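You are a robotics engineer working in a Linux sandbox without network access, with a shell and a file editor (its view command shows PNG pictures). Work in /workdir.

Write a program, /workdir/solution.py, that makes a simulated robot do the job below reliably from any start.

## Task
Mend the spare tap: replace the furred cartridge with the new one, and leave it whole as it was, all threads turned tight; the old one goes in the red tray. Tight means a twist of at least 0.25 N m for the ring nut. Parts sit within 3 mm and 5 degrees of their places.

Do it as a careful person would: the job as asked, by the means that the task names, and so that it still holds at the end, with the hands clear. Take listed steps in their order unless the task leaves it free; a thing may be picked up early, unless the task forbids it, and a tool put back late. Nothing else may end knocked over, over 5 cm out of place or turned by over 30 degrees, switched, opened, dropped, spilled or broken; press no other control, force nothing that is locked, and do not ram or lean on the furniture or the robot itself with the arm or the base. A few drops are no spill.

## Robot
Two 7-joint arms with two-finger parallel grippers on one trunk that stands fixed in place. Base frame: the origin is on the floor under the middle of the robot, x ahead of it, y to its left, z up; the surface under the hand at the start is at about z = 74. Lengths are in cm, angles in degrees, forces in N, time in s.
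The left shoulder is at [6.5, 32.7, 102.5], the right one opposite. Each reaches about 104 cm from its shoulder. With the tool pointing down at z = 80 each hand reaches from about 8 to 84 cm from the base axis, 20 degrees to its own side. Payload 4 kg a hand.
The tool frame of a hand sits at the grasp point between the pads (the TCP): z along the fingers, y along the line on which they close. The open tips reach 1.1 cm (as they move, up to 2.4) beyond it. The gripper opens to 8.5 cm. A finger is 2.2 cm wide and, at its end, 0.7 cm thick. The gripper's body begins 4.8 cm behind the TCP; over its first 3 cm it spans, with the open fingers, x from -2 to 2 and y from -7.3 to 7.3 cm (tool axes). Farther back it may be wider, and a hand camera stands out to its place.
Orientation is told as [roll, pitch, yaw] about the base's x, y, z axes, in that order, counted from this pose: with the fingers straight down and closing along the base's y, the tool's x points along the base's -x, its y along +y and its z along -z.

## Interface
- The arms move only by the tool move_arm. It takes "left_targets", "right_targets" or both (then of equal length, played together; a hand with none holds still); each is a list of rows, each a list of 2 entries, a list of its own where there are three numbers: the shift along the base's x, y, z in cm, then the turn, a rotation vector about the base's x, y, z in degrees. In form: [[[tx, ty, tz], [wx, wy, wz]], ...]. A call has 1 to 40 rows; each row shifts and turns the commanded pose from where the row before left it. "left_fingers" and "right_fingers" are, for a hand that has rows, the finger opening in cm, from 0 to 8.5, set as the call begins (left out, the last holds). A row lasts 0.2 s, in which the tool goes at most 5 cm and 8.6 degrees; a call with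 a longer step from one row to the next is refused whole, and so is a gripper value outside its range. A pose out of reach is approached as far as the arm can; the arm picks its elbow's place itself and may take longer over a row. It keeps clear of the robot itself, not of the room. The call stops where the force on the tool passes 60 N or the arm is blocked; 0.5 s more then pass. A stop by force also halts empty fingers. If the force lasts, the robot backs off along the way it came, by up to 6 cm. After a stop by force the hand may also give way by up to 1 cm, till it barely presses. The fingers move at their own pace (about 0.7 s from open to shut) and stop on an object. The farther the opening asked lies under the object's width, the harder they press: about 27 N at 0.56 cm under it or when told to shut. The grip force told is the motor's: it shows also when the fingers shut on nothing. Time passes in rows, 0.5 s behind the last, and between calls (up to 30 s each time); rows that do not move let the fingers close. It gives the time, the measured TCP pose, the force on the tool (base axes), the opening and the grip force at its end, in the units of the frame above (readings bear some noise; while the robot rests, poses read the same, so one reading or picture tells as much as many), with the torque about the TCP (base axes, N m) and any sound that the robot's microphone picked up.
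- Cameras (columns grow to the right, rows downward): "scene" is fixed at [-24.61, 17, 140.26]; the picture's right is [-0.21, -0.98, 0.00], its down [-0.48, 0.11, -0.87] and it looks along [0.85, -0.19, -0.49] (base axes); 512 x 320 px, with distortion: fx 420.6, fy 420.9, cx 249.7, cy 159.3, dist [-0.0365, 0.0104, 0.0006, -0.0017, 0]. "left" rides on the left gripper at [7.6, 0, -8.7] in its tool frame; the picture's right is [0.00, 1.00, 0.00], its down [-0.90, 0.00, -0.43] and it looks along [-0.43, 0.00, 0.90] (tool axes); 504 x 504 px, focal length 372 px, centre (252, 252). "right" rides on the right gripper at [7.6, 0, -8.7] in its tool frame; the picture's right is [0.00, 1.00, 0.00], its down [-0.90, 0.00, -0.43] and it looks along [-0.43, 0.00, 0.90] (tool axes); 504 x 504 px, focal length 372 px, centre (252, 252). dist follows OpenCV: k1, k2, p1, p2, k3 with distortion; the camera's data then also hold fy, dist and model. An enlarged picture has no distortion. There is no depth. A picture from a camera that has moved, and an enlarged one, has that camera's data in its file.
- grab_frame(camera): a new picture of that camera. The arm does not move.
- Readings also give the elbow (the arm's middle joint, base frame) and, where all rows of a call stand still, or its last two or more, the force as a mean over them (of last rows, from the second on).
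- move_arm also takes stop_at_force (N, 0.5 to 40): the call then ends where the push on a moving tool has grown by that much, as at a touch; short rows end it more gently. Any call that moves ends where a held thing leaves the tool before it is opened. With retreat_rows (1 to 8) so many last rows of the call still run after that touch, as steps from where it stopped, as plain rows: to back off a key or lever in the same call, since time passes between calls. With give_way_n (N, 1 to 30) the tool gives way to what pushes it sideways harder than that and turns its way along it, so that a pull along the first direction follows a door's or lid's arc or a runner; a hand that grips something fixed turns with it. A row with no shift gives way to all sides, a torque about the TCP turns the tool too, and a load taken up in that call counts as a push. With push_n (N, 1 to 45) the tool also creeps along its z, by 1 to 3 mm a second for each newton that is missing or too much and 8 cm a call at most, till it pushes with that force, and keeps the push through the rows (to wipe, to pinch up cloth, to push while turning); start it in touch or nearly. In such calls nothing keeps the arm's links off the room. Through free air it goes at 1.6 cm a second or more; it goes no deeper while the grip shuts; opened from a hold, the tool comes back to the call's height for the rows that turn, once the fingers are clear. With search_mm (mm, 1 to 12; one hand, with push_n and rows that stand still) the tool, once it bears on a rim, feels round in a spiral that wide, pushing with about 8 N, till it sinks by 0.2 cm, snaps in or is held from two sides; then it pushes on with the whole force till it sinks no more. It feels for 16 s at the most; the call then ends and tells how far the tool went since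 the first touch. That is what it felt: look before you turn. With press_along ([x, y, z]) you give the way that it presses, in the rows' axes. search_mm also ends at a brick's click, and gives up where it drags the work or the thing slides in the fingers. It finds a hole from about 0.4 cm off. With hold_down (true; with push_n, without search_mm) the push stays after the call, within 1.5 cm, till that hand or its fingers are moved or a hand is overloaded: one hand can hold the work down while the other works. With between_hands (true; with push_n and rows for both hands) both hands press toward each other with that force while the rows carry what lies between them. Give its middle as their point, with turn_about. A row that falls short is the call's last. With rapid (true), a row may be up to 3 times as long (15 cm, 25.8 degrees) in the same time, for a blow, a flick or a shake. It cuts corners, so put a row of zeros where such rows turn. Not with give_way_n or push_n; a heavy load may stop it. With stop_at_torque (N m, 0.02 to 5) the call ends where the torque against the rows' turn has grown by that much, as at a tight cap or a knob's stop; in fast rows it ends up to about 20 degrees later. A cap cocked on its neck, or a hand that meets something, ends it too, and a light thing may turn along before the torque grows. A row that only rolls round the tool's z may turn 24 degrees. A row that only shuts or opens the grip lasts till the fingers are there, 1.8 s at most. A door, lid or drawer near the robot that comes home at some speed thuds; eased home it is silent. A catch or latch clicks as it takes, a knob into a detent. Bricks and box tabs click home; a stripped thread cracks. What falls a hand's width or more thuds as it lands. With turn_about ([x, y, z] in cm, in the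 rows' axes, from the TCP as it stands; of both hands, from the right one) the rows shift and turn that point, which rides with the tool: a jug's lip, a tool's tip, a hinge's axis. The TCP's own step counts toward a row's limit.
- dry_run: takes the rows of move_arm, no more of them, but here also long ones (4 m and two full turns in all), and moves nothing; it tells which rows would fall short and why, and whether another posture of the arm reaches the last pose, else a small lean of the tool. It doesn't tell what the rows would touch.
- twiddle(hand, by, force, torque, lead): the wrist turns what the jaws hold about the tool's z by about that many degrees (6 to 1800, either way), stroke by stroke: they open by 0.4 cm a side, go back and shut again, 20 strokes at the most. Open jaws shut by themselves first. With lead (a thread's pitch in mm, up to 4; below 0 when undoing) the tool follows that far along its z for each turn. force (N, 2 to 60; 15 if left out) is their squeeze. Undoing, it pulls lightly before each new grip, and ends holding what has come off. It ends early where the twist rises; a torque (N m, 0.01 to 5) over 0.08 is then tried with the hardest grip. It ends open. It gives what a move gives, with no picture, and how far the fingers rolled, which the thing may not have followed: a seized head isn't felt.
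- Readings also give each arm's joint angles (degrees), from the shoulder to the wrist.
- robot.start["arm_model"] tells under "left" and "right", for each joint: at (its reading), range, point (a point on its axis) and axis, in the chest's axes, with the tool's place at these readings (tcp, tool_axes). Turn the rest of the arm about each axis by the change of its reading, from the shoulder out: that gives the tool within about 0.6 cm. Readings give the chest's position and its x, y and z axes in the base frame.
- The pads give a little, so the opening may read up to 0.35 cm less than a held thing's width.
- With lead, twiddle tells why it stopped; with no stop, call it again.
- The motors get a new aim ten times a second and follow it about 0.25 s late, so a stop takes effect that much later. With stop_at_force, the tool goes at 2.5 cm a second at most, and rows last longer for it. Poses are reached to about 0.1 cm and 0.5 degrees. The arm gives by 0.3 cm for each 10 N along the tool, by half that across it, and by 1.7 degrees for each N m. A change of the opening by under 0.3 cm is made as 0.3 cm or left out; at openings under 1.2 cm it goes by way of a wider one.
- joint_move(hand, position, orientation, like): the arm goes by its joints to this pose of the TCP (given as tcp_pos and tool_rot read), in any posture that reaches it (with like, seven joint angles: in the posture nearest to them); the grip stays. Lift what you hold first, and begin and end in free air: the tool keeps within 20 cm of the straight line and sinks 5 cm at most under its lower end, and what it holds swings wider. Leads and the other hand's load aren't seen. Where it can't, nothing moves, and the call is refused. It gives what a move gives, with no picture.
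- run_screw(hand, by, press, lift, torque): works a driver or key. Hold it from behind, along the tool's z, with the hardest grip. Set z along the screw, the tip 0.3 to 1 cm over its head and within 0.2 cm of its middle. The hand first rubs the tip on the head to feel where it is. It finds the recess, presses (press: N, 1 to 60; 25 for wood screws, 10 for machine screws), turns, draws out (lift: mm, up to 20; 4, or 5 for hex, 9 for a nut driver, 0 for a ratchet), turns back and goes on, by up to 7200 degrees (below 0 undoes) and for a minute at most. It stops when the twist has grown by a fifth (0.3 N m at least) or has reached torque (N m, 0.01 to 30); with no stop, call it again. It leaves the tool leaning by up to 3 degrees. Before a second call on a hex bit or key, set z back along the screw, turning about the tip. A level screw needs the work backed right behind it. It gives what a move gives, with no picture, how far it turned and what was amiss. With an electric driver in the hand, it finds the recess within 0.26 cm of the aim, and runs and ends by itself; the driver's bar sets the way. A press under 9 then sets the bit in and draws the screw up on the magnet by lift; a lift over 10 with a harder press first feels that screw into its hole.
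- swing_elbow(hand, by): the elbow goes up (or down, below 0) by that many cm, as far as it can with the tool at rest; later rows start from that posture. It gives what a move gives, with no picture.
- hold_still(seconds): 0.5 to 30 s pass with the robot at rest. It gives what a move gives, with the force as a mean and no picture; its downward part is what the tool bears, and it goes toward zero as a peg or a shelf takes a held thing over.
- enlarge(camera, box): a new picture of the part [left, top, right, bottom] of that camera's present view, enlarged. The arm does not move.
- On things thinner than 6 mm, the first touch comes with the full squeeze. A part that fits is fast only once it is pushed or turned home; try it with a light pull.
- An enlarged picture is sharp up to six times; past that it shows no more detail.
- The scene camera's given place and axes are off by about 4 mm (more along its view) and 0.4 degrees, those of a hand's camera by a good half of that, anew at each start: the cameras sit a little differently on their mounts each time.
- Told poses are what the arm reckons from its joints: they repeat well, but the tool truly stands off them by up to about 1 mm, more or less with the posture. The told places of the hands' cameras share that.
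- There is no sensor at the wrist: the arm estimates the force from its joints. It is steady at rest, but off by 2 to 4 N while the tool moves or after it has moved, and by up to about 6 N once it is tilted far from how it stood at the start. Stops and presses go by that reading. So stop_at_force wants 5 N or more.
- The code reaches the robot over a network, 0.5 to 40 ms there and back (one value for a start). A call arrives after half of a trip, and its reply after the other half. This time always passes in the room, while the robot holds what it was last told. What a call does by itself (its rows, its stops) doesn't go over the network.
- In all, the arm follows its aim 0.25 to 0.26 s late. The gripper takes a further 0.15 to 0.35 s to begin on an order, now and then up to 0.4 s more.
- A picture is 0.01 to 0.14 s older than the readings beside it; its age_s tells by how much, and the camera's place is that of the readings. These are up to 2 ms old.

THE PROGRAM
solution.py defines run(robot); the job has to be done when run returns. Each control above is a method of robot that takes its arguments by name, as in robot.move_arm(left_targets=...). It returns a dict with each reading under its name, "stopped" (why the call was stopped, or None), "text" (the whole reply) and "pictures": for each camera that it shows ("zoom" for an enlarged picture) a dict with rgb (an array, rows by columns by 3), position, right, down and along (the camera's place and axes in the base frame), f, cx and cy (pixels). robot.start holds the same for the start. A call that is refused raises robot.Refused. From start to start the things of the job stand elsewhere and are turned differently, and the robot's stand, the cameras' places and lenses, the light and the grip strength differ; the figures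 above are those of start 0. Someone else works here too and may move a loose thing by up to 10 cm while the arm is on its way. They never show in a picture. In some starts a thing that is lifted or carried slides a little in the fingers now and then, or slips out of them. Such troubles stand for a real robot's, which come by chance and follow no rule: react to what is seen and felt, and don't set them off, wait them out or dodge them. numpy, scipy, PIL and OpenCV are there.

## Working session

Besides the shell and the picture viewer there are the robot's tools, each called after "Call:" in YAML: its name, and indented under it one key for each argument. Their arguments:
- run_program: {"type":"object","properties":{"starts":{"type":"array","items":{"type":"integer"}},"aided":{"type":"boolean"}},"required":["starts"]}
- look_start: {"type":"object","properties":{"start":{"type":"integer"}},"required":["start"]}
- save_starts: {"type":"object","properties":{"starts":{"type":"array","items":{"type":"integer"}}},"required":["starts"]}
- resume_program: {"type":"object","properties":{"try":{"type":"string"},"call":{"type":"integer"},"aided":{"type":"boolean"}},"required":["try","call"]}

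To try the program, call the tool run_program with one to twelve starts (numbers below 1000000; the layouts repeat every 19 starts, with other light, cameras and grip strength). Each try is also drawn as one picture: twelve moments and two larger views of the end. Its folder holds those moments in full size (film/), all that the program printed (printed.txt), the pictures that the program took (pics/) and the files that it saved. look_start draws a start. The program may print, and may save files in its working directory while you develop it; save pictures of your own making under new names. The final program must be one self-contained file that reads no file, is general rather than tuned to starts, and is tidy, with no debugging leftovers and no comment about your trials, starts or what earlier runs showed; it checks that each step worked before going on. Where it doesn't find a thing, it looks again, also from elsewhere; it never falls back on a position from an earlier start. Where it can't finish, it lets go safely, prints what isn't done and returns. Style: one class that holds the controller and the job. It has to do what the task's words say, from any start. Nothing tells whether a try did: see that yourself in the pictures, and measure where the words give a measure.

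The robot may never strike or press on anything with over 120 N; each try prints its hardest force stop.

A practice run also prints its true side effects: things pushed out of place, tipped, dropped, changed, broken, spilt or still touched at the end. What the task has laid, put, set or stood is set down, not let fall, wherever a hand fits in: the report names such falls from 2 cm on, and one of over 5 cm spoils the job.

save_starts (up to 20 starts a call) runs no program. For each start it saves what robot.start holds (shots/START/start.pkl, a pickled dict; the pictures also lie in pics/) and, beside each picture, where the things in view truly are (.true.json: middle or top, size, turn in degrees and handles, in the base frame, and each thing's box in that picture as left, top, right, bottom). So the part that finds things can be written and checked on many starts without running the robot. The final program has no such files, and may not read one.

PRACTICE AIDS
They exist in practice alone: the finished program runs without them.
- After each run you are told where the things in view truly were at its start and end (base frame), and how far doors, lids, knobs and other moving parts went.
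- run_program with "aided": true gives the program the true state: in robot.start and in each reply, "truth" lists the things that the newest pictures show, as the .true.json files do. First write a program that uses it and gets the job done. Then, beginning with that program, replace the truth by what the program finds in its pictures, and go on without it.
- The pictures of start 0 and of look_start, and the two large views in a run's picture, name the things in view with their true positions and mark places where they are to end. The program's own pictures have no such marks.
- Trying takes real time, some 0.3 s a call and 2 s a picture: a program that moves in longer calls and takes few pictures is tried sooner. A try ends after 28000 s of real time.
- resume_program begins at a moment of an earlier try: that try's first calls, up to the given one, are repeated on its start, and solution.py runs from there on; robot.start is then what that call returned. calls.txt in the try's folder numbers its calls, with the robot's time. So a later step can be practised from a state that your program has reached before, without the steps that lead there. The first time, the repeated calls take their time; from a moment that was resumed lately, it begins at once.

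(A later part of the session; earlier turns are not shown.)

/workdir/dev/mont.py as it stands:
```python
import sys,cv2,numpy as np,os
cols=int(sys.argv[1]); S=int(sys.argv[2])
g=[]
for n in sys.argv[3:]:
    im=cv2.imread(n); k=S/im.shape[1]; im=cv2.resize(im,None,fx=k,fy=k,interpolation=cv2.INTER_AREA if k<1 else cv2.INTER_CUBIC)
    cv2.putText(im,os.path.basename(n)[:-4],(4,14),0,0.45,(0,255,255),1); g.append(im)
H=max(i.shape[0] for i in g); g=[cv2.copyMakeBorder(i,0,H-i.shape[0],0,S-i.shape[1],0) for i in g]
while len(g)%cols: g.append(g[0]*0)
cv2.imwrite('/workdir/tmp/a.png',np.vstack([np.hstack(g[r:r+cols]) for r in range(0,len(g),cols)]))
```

```bash
cd /workdir; cat shots/0/pics/000_scene.true.json; ls shots/0/pics; cat shots/0/pics/000_scene.json; ls runs/005*/ runs/005*/pics runs/007* runs/013*
```

```text
{"time_s": 0.0, "things": [{"name": "new cartridge", "centre": [57.6, 15.6, 77.4], "size": [3.5, 3.5, 6.8], "yaw": -46.0, "tilt": 0, "foot_top_z": [74.0, 80.8], "box": [174, 208, 190, 236]}, {"name": "ring nut", "centre": [47.4, 3.6, 83.3], "size": [5.1, 5.1, 3.3], "yaw": -45.0, "tilt": 0, "foot_top_z": [81.7, 85.0], "box": [226, 212, 250, 233]}, {"name": "tap lever", "centre": [45.0, 1.1, 87.4], "size": [4.2, 11.2, 4.1], "yaw": -45.0, "tilt": 0, "foot_top_z": [85.4, 89.5], "box": [229, 197, 277, 218]}, {"name": "red tray", "top": [65.8, 7.8, 74.4], "size": [9.4, 7.9], "yaw": -45.0}]}000_left.json
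000_left.png
000_left.true.json
000_right.json
000_right.png
000_right.true.json
000_scene.json
000_scene.png
000_scene.true.json
{"position": [-24.61, 17.0, 140.26], "right": [-0.2138, -0.9769, 0.0], "down": [-0.4828, 0.1057, -0.8693], "along": [0.8492, -0.1859, -0.4942], "f": 420.6, "cx": 249.7, "cy": 159.3, "fy": 420.9, "dist": [-0.0365, 0.0104, 0.0006, -0.0017, 0], "model": "radial", "age_s": 0.044}runs/005_start2/:
calls.txt
film
film.png
pics
printed.txt
solution.py
v0.pkl
v0.png
v1.pkl
v1.png
v2.pkl
v2.png
v3.pkl
v3.png
z0.pkl
z0.png
z1.pkl
z1.png
z2.pkl
z2.png
z3.pkl
z3.png
z4.pkl
z4.png

runs/005_start2/pics:
000_left.json
000_left.png
000_right.json
000_right.png
000_scene.json
000_scene.png
004_right.json
004_right.png
005_right.json
005_right.png
006_zoom.json
006_zoom.png
008_right.json
008_right.png
009_right.json
009_right.png
010_zoom.json
010_zoom.png
013_right.json
013_right.png
014_right.json
014_right.png
015_zoom.json
015_zoom.png
018_right.json
018_right.png
019_right.json
019_right.png
020_zoom.json
020_zoom.png
021_right.json
021_right.png
022_zoom.json
022_zoom.png

runs/007_start2:
calls.txt
film
film.png
pics
printed.txt
solution.py
v0.pkl
v0.png
z0.pkl
z0.png
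z10.pkl
z10.png
z11.pkl
z11.png
z12.pkl
z12.png
z13.pkl
z13.png
z14.pkl
z14.png
z15.pkl
z15.png

runs/013_start2:
calls.txt
film
film.png
pics
printed.txt
solution.py
v1.pkl
v1.png
v2.pkl
v2.png
```

```bash
cd /workdir; python3 dev/mont.py 3 504 runs/005_start2/v[0-3].png runs/005_start2/z[0-4].png; cp tmp/a.png tmp/b.png; python3 dev/mont.py 4 400 $(for i in 0 1 2 3 4 5 6 7 8 9 10 11 12 13 14 15 16 17 18; do echo shots/$i/pics/000_scene.png; done)
```

```text
(no output)
```

View /workdir/tmp/b.png

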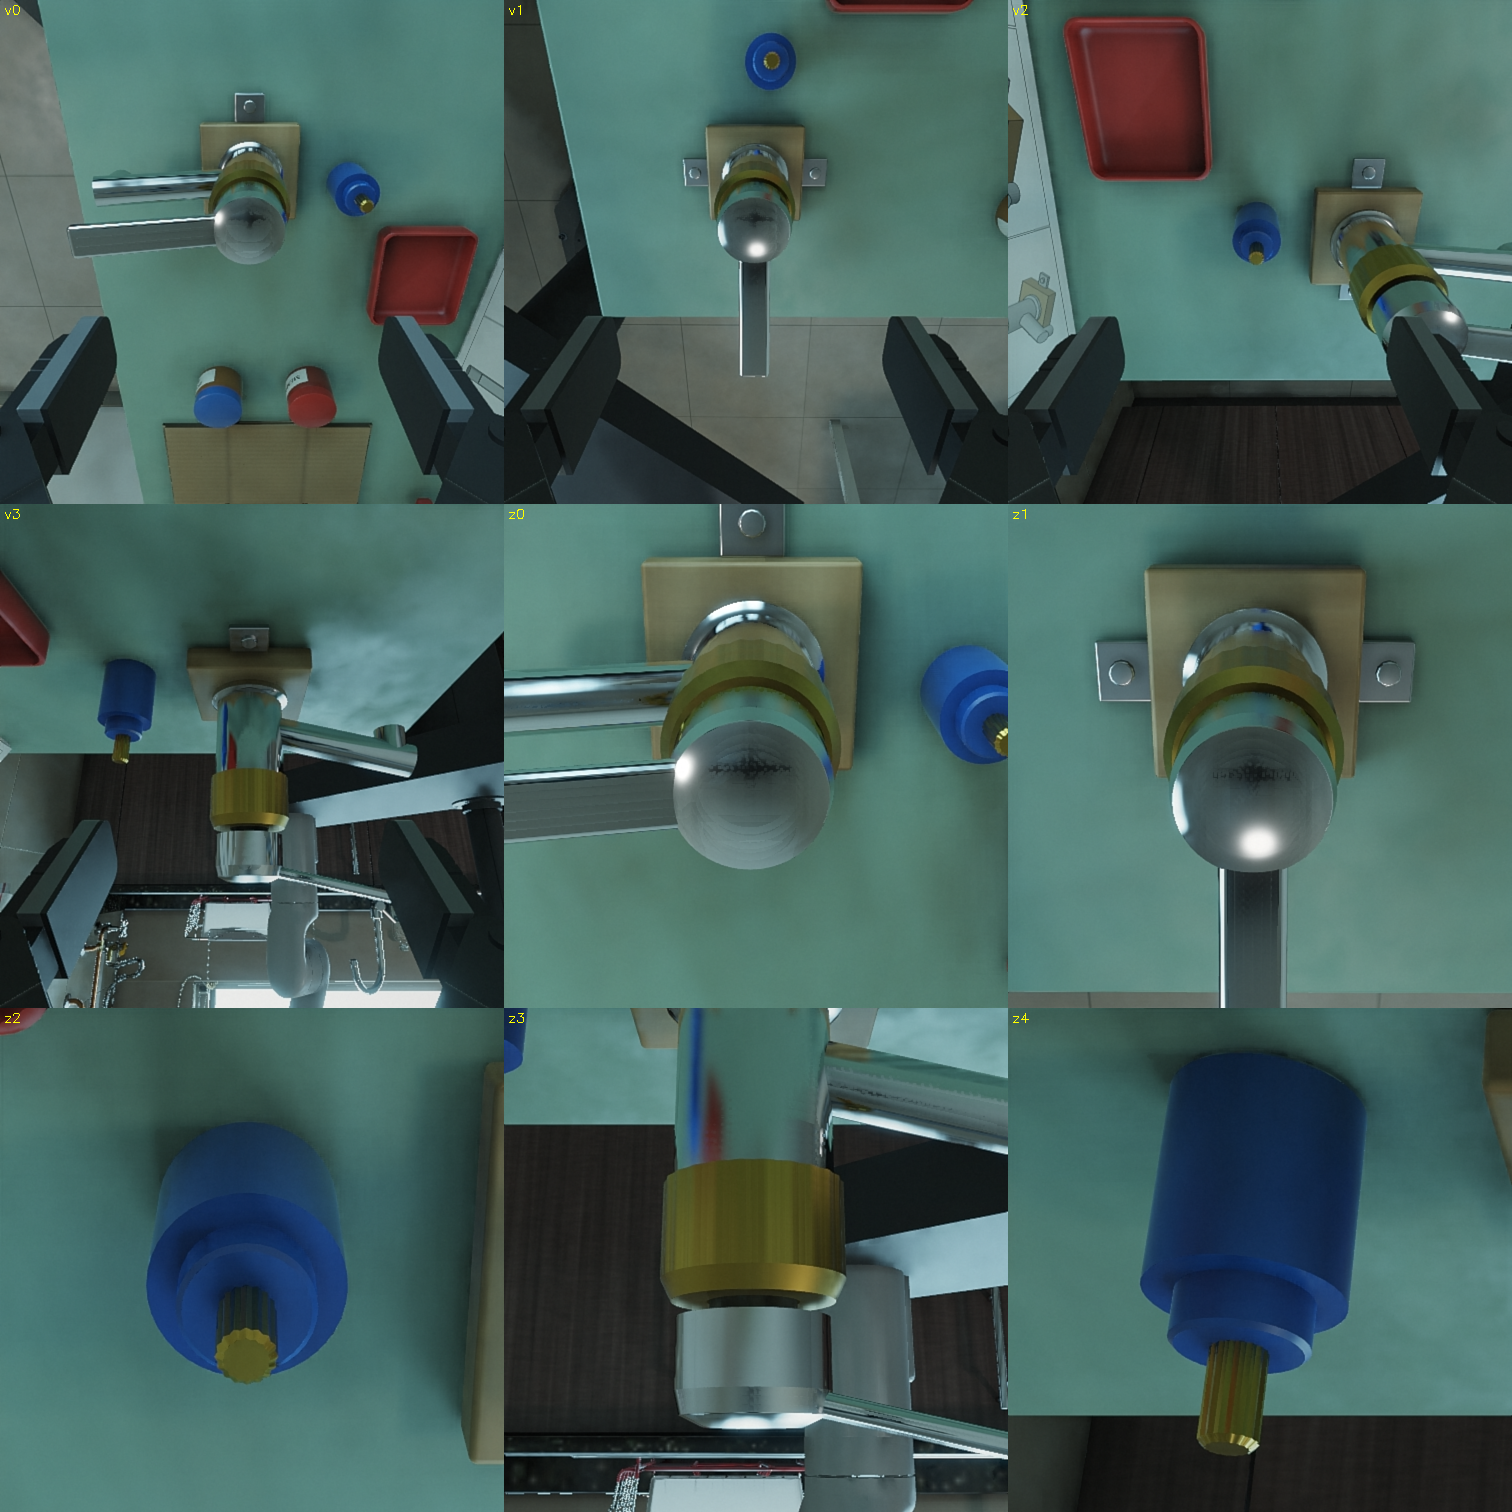

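View /workdir/tmp/a.png

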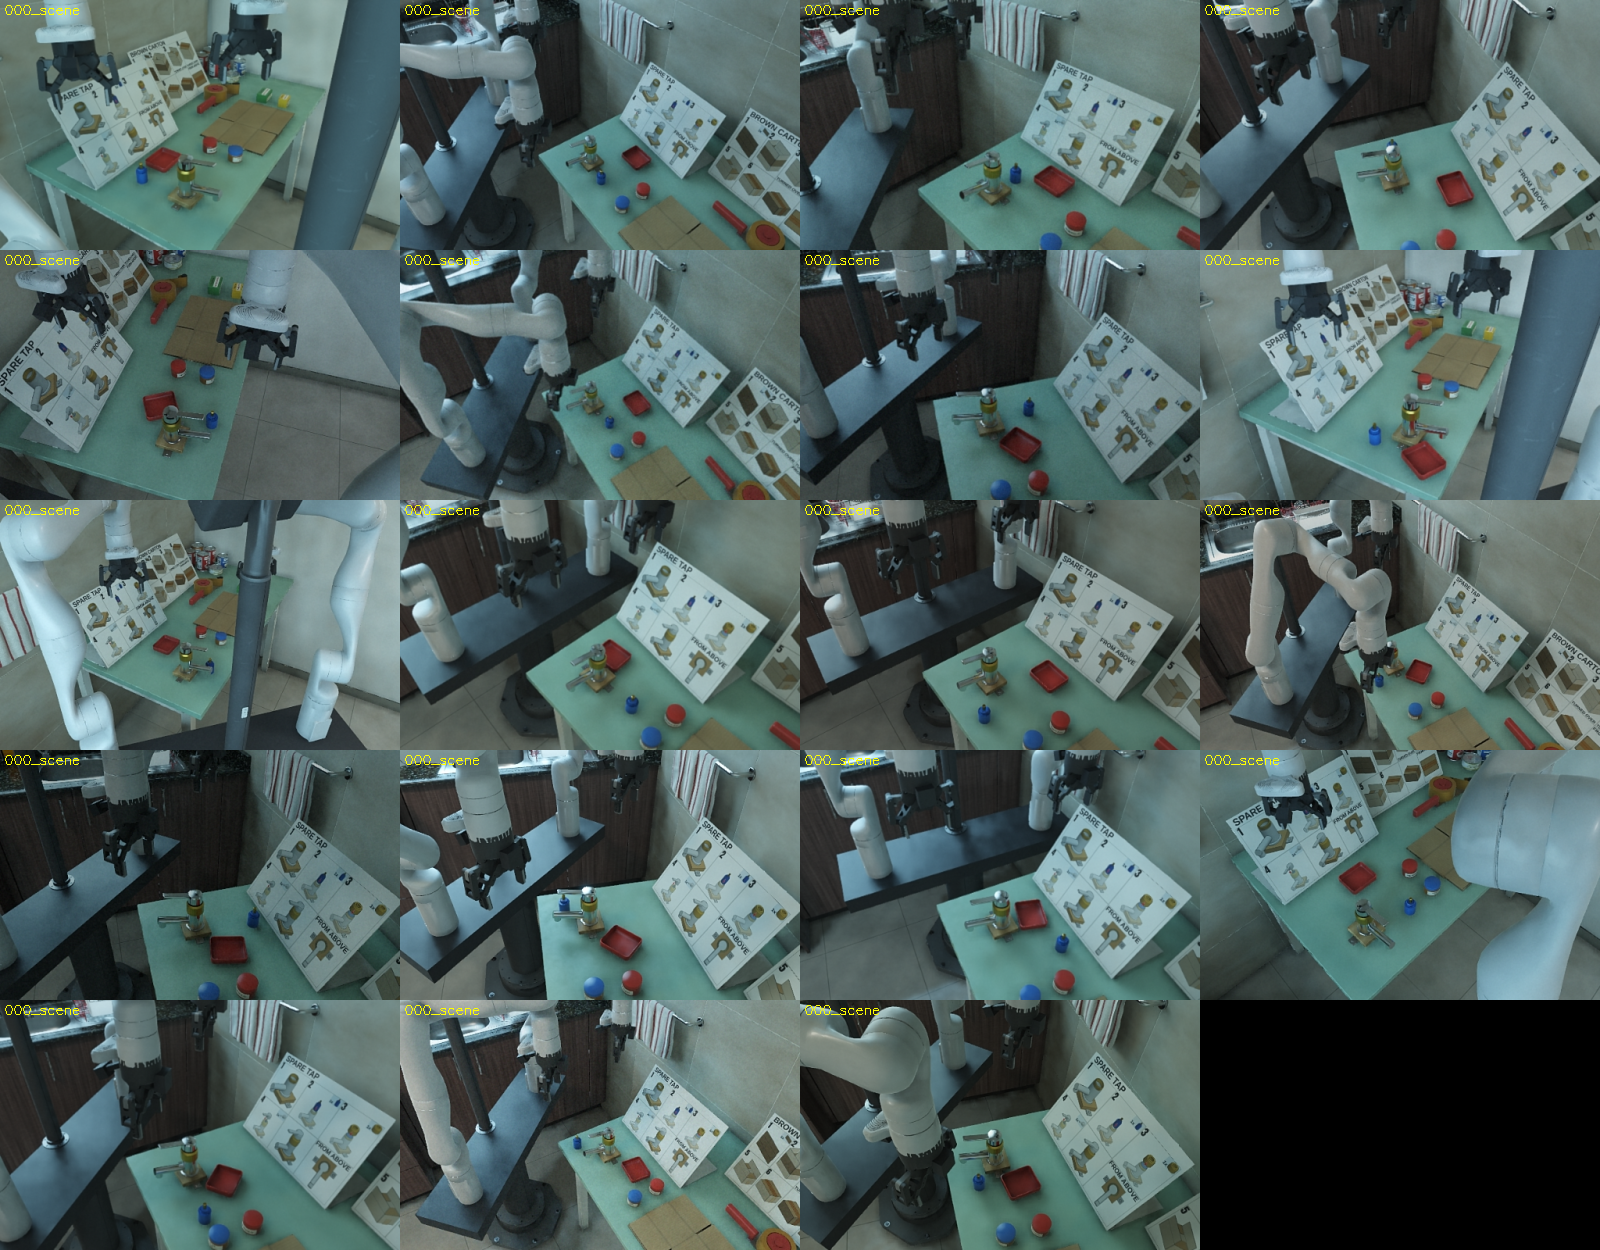

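```bash
cd /workdir; python3 dev/mont.py 8 200 $(for i in 0 1 2 3 4 5 6 7 8 9 10 11 12 13 14 15 16 17 18; do echo shots/$i/pics/000_left.png shots/$i/pics/000_right.png; done); python3 - <<'E'
import pickle,json,numpy as np
for i in range(19):
    s=pickle.load(open(f'shots/{i}/start.pkl','rb'))
    T={}
    for c in ['scene','left','right']:
        for t in json.load(open(f'shots/{i}/pics/000_{c}.true.json'))['things']:
            if t['name']=='red tray' and 'top' not in t: continue
            T[t['name']]=t
    f=lambda n:(T[n].get('centre') or T[n].get('top'))[:2]+[T[n]['yaw']] if n in T else None
    print(i,'L',s['left_tcp_pos'],s['left_tool_rot'][2],'R',s['right_tcp_pos'],s['right_tool_rot'][2],'nut',f('ring nut'),'new',f('new cartridge'),'tray',f('red tray'),'lev',f('tap lever'))
E
```

```text
0 L [38.01, 25.93, 111.67] 0.0 R [36.93, -7.18, 114.75] 0.0 nut [47.4, 3.6, -45.0] new [57.6, 15.6, -46.0] tray [65.8, 7.8, -45.0] lev [45.0, 1.1, -45.0]
1 L [36.14, 10.37, 115.45] 0.0 R [47.01, -27.22, 108.09] 0.0 nut [58.1, 0.1, -45.0] new [63.8, -9.2, -176.0] tray [76.4, 4.3, -45.0] lev [55.6, -2.4, -45.0]
2 L [42.6, 17.42, 110.67] 0.0 R [34.58, -14.82, 117.89] 0.0 nut [51.0, 0.1, -45.0] new [57.7, 5.3, 125.0] tray [69.4, 4.3, -45.0] lev [48.5, -2.4, -45.0]
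3 L [41.76, 19.29, 111.1] 0.0 R [34.88, -13.99, 115.93] 0.1 nut [51.0, 0.1, -45.0] new [46.2, 8.7, -157.0] tray [69.4, 4.3, -45.0] lev [48.5, -2.4, -45.0]
4 L [41.24, 20.33, 112.07] -0.2 R [42.75, -16.89, 111.73] 0.1 nut [41.0, 1.1, 0.0] new [48.8, -8.4, -16.0] tray [50.1, 8.3, 122.0] lev [41.0, -2.4, 0.0]
5 L [43.34, 15.38, 114.1] -0.1 R [40.54, -21.69, 110.4] 0.1 nut [43.9, 0.1, -45.0] new [53.4, -8.0, -31.0] tray [62.3, 4.3, -45.0] lev [41.4, -2.4, -45.0]
6 L [43.44, 15.12, 113.11] 0.0 R [41.84, -19.0, 107.8] 0.0 nut [51.0, -7.0, -45.0] new [59.5, 3.6, -47.0] tray [63.1, -10.0, 169.0] lev [48.5, -9.5, -45.0]
7 L [43.22, 15.67, 109.69] 0.0 R [40.77, -21.3, 112.3] 0.0 nut [43.9, -7.0, -45.0] new [44.5, 3.3, 16.0] tray [33.0, -7.0, -165.0] lev [41.4, -9.5, -45.0]
8 L [41.66, 19.66, 115.03] 0.1 R [46.96, -27.37, 108.58] 0.0 nut [43.9, 0.1, -45.0] new [42.0, -9.2, -30.0] tray [62.3, 4.3, -45.0] lev [41.4, -2.4, -45.0]
9 L [43.64, 14.4, 112.77] 0.0 R [42.49, -17.61, 114.34] 0.1 nut [46.0, -3.9, 0.0] new [60.3, -3.7, 85.0] tray [43.3, 4.8, -176.0] lev [46.0, -7.4, 0.0]
10 L [35.44, 12.54, 115.08] -0.1 R [41.52, -19.78, 116.59] 0.0 nut [46.0, -3.9, 0.0] new [56.0, -12.9, 113.0] tray [56.0, 12.1, 0.0] lev [46.0, -7.4, 0.0]
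11 L [37.25, 5.53, 116.29] 0.0 R [48.51, -38.67, 108.82] 0.0 nut [43.9, -7.0, -45.0] new [41.6, -17.2, -113.0] tray [55.7, -7.5, 81.0] lev [41.4, -9.5, -45.0]
12 L [39.89, 22.95, 112.0] 0.0 R [43.57, -14.78, 108.58] 0.0 nut [47.4, 3.6, -45.0] new [62.0, 14.1, 159.0] tray [60.0, 0.1, -150.0] lev [45.0, 1.1, -45.0]
13 L [44.42, 12.03, 107.68] 0.1 R [42.3, -34.11, 107.68] -0.1 nut [43.9, -7.0, -45.0] new [33.8, -6.6, -63.0] tray [56.4, -8.9, -4.0] lev [41.4, -9.5, -45.0]
14 L [42.58, 17.46, 109.41] 0.1 R [41.45, -19.87, 113.07] 0.0 nut [46.0, -3.9, 0.0] new [60.4, 8.5, -79.0] tray [46.7, 5.9, -15.0] lev [46.0, -7.4, 0.0]
15 L [53.92, 6.5, 107.17] -0.1 R [45.44, -37.69, 112.35] 0.0 nut [43.9, -7.0, -45.0] new [51.0, -19.8, 3.0] tray [62.3, -2.8, -45.0] lev [41.4, -9.5, -45.0]
16 L [44.14, 13.01, 112.83] 0.0 R [41.93, -18.87, 108.33] 0.0 nut [43.9, 0.1, -45.0] new [53.3, -14.3, -101.0] tray [54.9, 0.2, -96.0] lev [41.4, -2.4, -45.0]
17 L [48.81, 23.73, 107.17] 0.0 R [35.3, -13.07, 115.54] -0.1 nut [51.0, 0.1, -45.0] new [37.6, 0.3, -169.0] tray [63.8, -6.0, 128.0] lev [48.5, -2.4, -45.0]
18 L [44.7, 10.87, 109.69] 0.0 R [46.51, -28.23, 107.42] -0.1 nut [43.9, 0.1, -45.0] new [44.4, -10.0, -149.0] tray [54.8, -3.3, -127.0] lev [41.4, -2.4, -45.0]
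```

View /workdir/tmp/a.png

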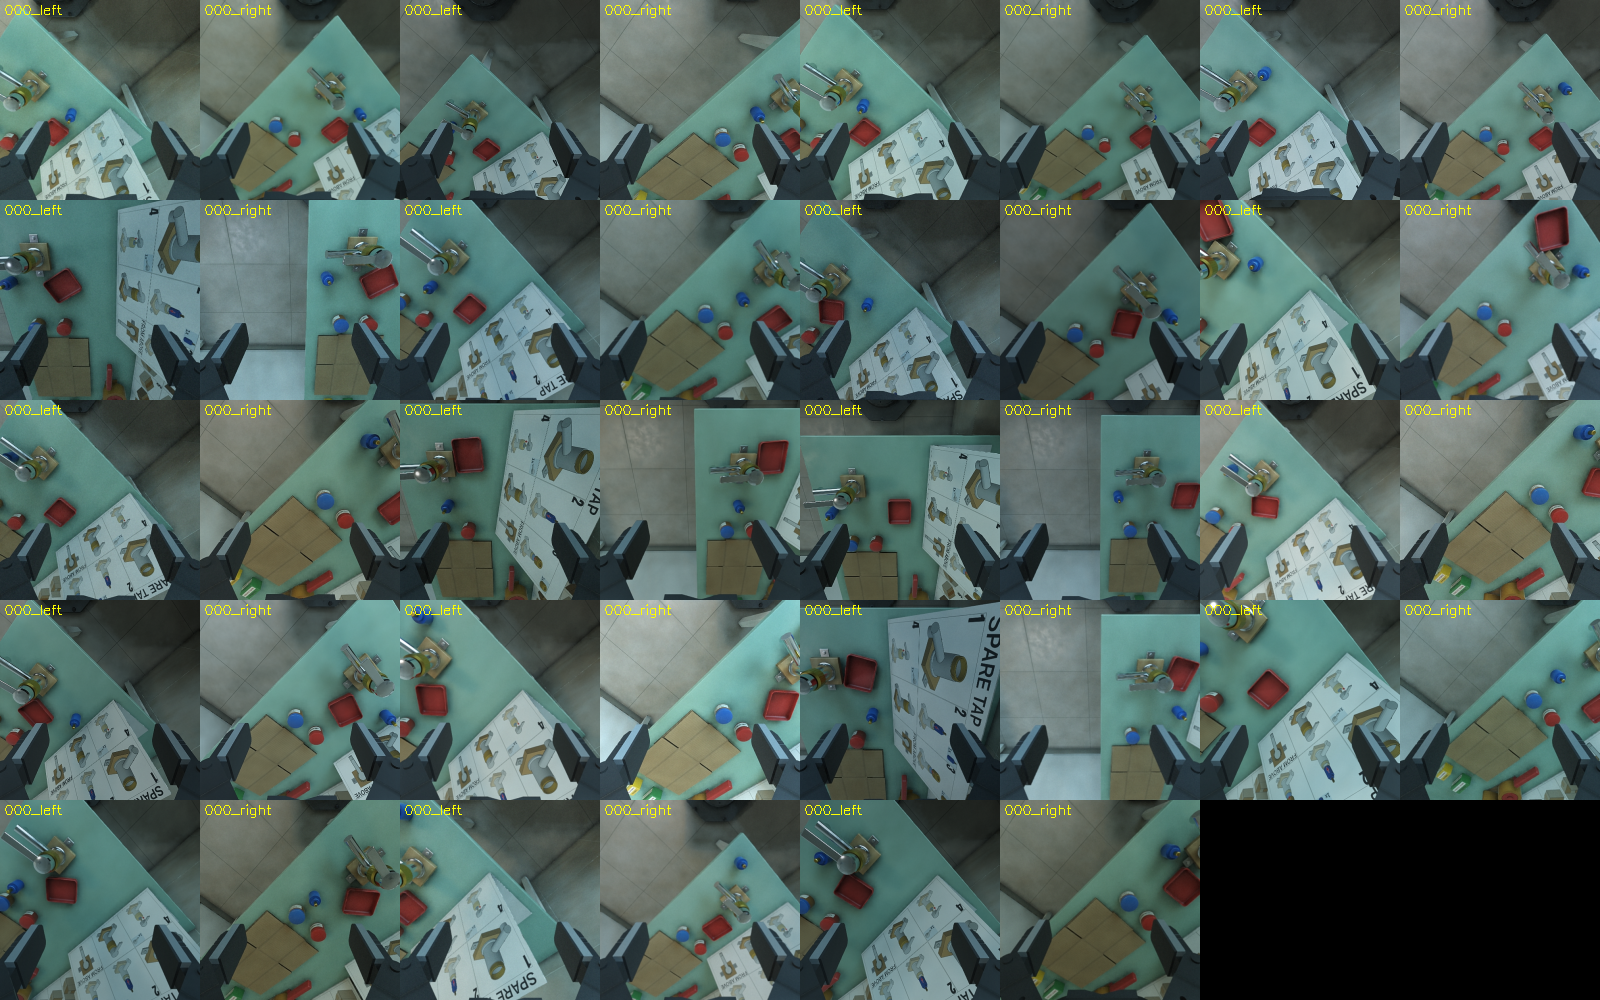

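```bash
cd /workdir; ls runs/006*/*.png runs/007*/*.png runs/009*/*.png runs/010*/*.png runs/013*/*.png runs/017*/*.png runs/018*/*.png | grep -v film | tr '\n' ' '; python3 dev/mont.py 5 320 $(ls runs/006*/*.png runs/007*/*.png runs/009*/*.png runs/010*/*.png runs/013*/*.png runs/017*/*.png runs/018*/*.png | grep -v film | head -35)
```

```text
runs/006_start2/v0.png runs/006_start2/v1.png runs/006_start2/v2.png runs/006_start2/z0.png runs/006_start2/z1.png runs/006_start2/z2.png runs/007_start2/v0.png runs/007_start2/z0.png runs/007_start2/z10.png runs/007_start2/z11.png runs/007_start2/z12.png runs/007_start2/z13.png runs/007_start2/z14.png runs/007_start2/z15.png runs/009_start2/v0.png runs/009_start2/z0.png runs/009_start2/z1.png runs/010_start2/v0.png runs/010_start2/v1.png runs/010_start2/v2.png runs/010_start2/v3.png runs/010_start2/v4.png runs/010_start2/v5.png runs/010_start2/z1.png runs/010_start2/z2.png runs/010_start2/z5.png runs/013_start2/v1.png runs/013_start2/v2.png runs/017_start3/v0.png runs/017_start3/v1.png runs/018_start2/v0.png runs/018_start2/v1.png 
```

View /workdir/tmp/a.png

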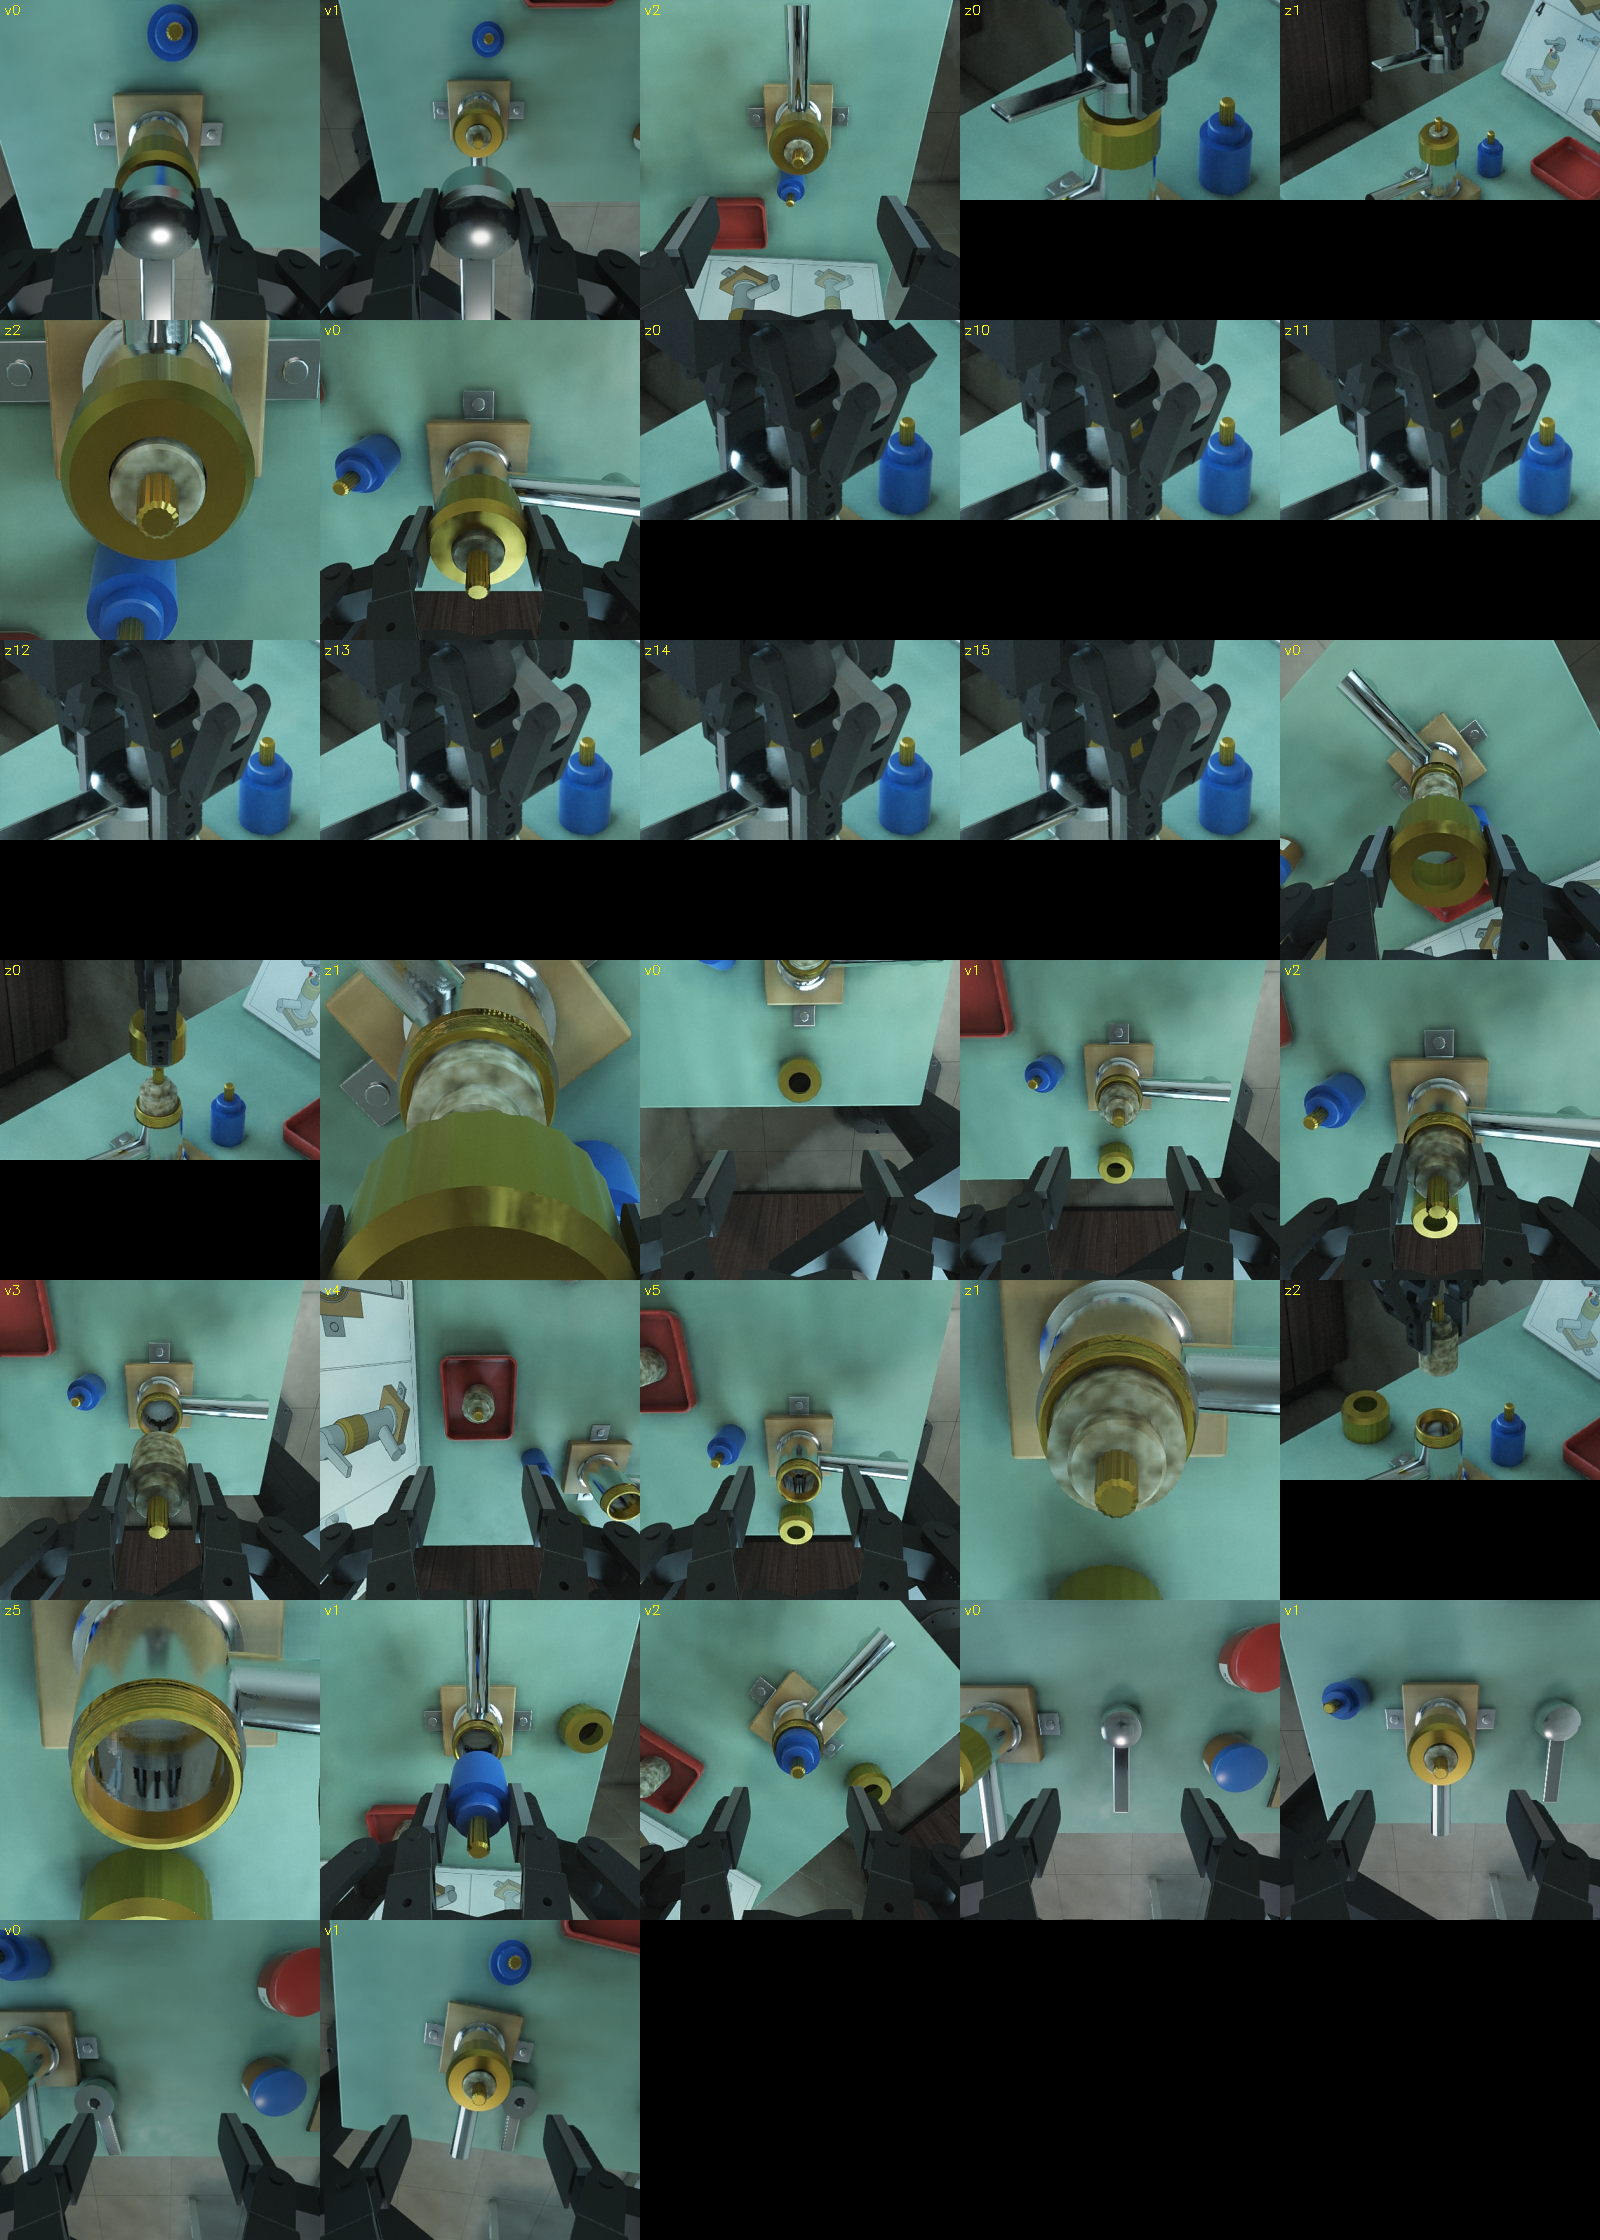

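```bash
cd /workdir; cat > tmp/col.py <<'E'
import cv2,numpy as np,sys,glob
def chroma(rgb):
    L=np.log(cv2.GaussianBlur(rgb.astype(np.float32),(0,0),1.0)+8)
    return L[...,0]-L[...,1],L[...,2]-L[...,1],L[...,1]
for i in range(19):
    o=[]
    for c in ['left','right']:
        im=cv2.imread(f'shots/{i}/pics/000_{c}.png')[...,::-1]
        a,b,g=chroma(im)
        m=(a<-0.22)&(b>-0.35)&(b<0.15)&(g>4)
        o.append('%.2f a %.2f±%.2f b %.2f±%.2f g %3.0f'%(m.mean(),np.median(a[m]),a[m].std(),np.median(b[m]),b[m].std(),np.exp(np.median(g[m]))))
    print(i,' | '.join(o))
out=[]
for f in ['shots/3/pics/000_left.png','shots/7/pics/000_left.png','runs/010_start2/v1.png','runs/017_start3/v0.png']:
    im=cv2.imread(f); a,b,g=chroma(im[...,::-1]); m=(a<-0.22)&(b>-0.35)&(b<0.15)&(g>4)
    a=a-np.median(a[m]); b=b-np.median(b[m])
    cm=lambda x:cv2.applyColorMap(np.clip(128+x*128,0,255).astype(np.uint8),cv2.COLORMAP_TURBO)
    out.append(np.vstack([im,cm(a),cm(b)]))
cv2.imwrite('tmp/a.png',cv2.resize(np.hstack(out),None,fx=.75,fy=.75,interpolation=cv2.INTER_AREA))
E
python3 tmp/col.py
```

```text
0 0.40 a -0.33±0.07 b -0.07±0.07 g 154 | 0.42 a -0.36±0.07 b -0.07±0.08 g 146
1 0.27 a -0.39±0.07 b -0.05±0.07 g 126 | 0.28 a -0.36±0.05 b -0.08±0.06 g 146
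2 0.39 a -0.36±0.07 b -0.08±0.07 g 149 | 0.30 a -0.38±0.06 b -0.08±0.06 g 130
3 0.37 a -0.34±0.06 b -0.02±0.07 g 148 | 0.28 a -0.33±0.04 b -0.06±0.05 g 147
4 0.66 a -0.41±0.10 b -0.01±0.05 g 126 | 0.40 a -0.43±0.09 b -0.02±0.06 g 144
5 0.48 a -0.41±0.09 b -0.01±0.05 g 134 | 0.39 a -0.41±0.07 b -0.06±0.06 g 127
6 0.36 a -0.41±0.08 b -0.01±0.06 g 124 | 0.38 a -0.38±0.05 b -0.05±0.05 g 112
7 0.33 a -0.35±0.06 b -0.06±0.07 g 154 | 0.43 a -0.33±0.05 b -0.03±0.06 g 149
8 0.36 a -0.38±0.06 b -0.06±0.06 g 128 | 0.32 a -0.31±0.04 b -0.13±0.05 g 129
9 0.41 a -0.36±0.06 b -0.08±0.06 g 117 | 0.35 a -0.36±0.04 b -0.09±0.08 g 127
10 0.38 a -0.38±0.06 b -0.07±0.05 g 120 | 0.34 a -0.40±0.05 b -0.04±0.06 g 124
11 0.32 a -0.30±0.04 b -0.06±0.05 g 166 | 0.32 a -0.29±0.03 b -0.09±0.06 g 148
12 0.29 a -0.36±0.05 b -0.06±0.04 g 122 | 0.41 a -0.36±0.05 b -0.05±0.06 g 146
13 0.36 a -0.32±0.05 b -0.06±0.06 g 150 | 0.37 a -0.34±0.06 b -0.04±0.07 g 178
14 0.43 a -0.38±0.08 b -0.01±0.05 g 113 | 0.35 a -0.38±0.05 b -0.04±0.07 g 144
15 0.49 a -0.40±0.08 b -0.05±0.06 g 140 | 0.42 a -0.42±0.08 b -0.05±0.06 g 138
16 0.47 a -0.41±0.08 b -0.05±0.05 g 124 | 0.38 a -0.34±0.04 b -0.12±0.05 g 124
17 0.36 a -0.34±0.08 b -0.04±0.07 g 142 | 0.29 a -0.30±0.05 b -0.05±0.08 g 139
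18 0.43 a -0.41±0.07 b -0.05±0.05 g 114 | 0.29 a -0.35±0.04 b -0.14±0.05 g 111
```

View /workdir/tmp/a.png

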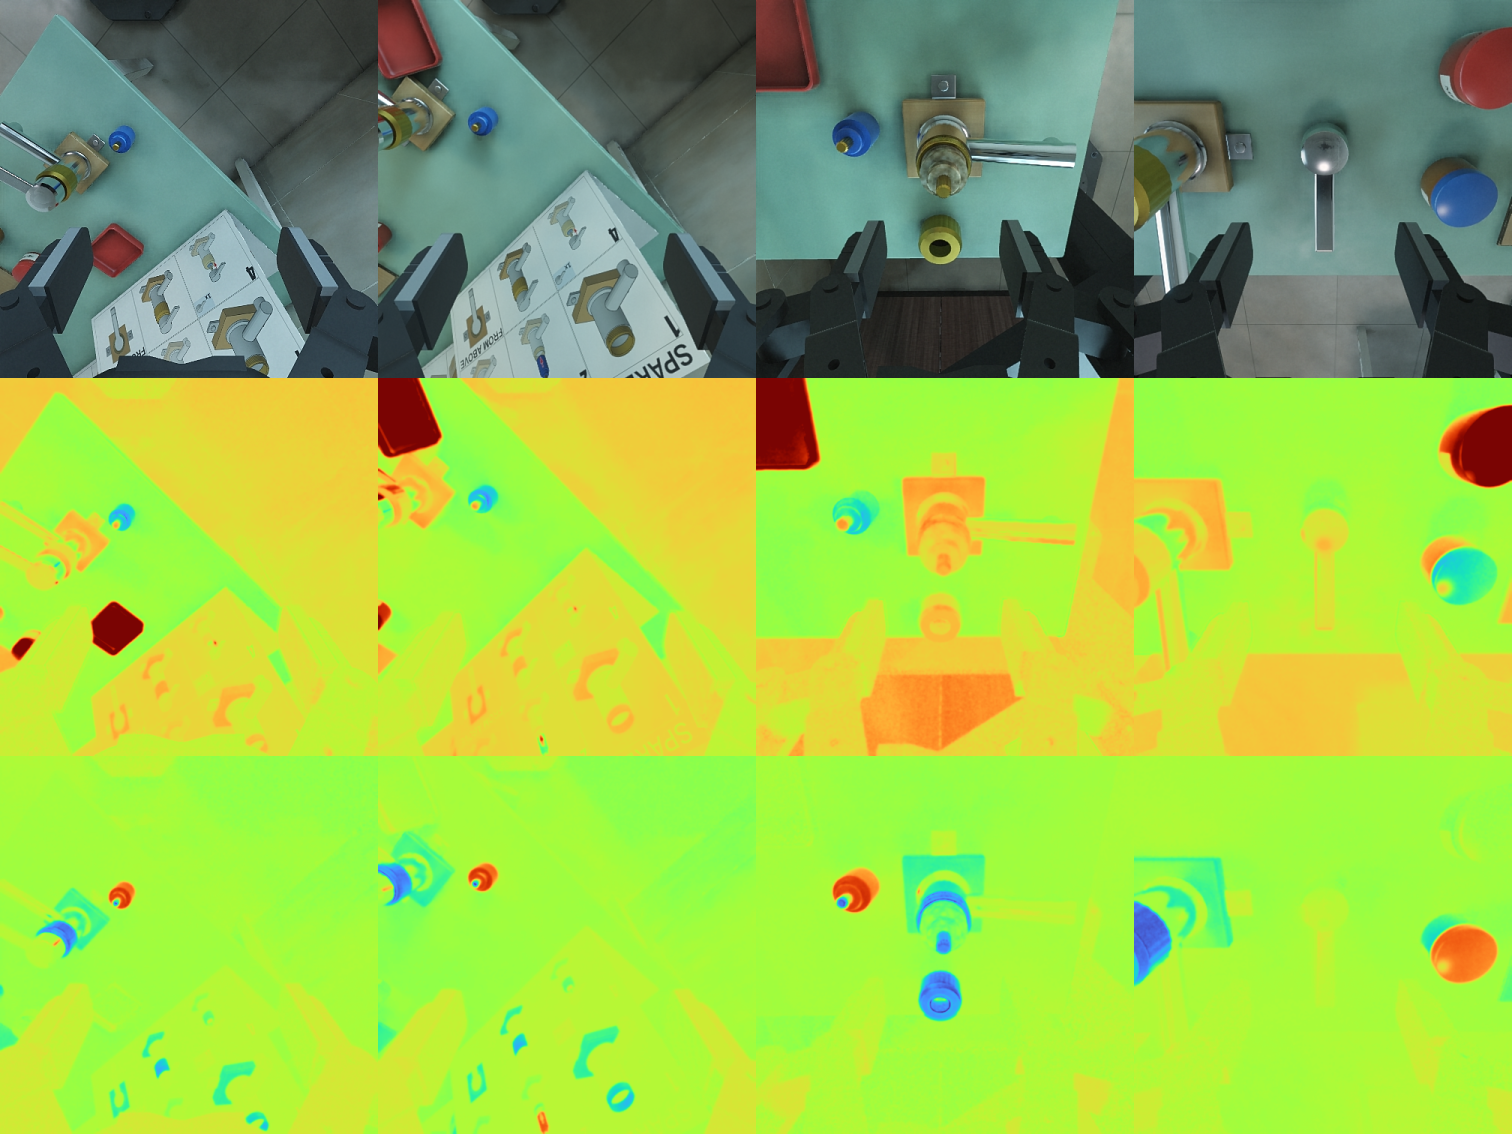

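```bash
cd /workdir; python3 - <<'E'
import cv2,numpy as np
def crop(f,b,k): 
    im=cv2.imread(f)[b[1]:b[3],b[0]:b[2]]; im=(255*(im/255.)**0.75).astype(np.uint8); return cv2.resize(im,(750,750),interpolation=cv2.INTER_CUBIC)
cv2.imwrite('tmp/a.png',np.vstack([np.hstack([crop('runs/005_start2/z3.png',(100,100,504,504),2),crop('runs/005_start2/v3.png',(160,100,460,400),2)]),np.hstack([crop('runs/006_start2/v0.png',(110,200,390,480),2),crop('runs/018_start2/v1.png',(200,180,400,380),2)])]))
import pickle
p,r,t=pickle.load(open('runs/005_start2/z3.pkl','rb')); print({k:v for k,v in p.items() if k!='rgb'}); print(t)
E
```

```text
Traceback (most recent call last):
  File "<stdin>", line 6, in <module>
ValueError: not enough values to unpack (expected 3, got 2)
```

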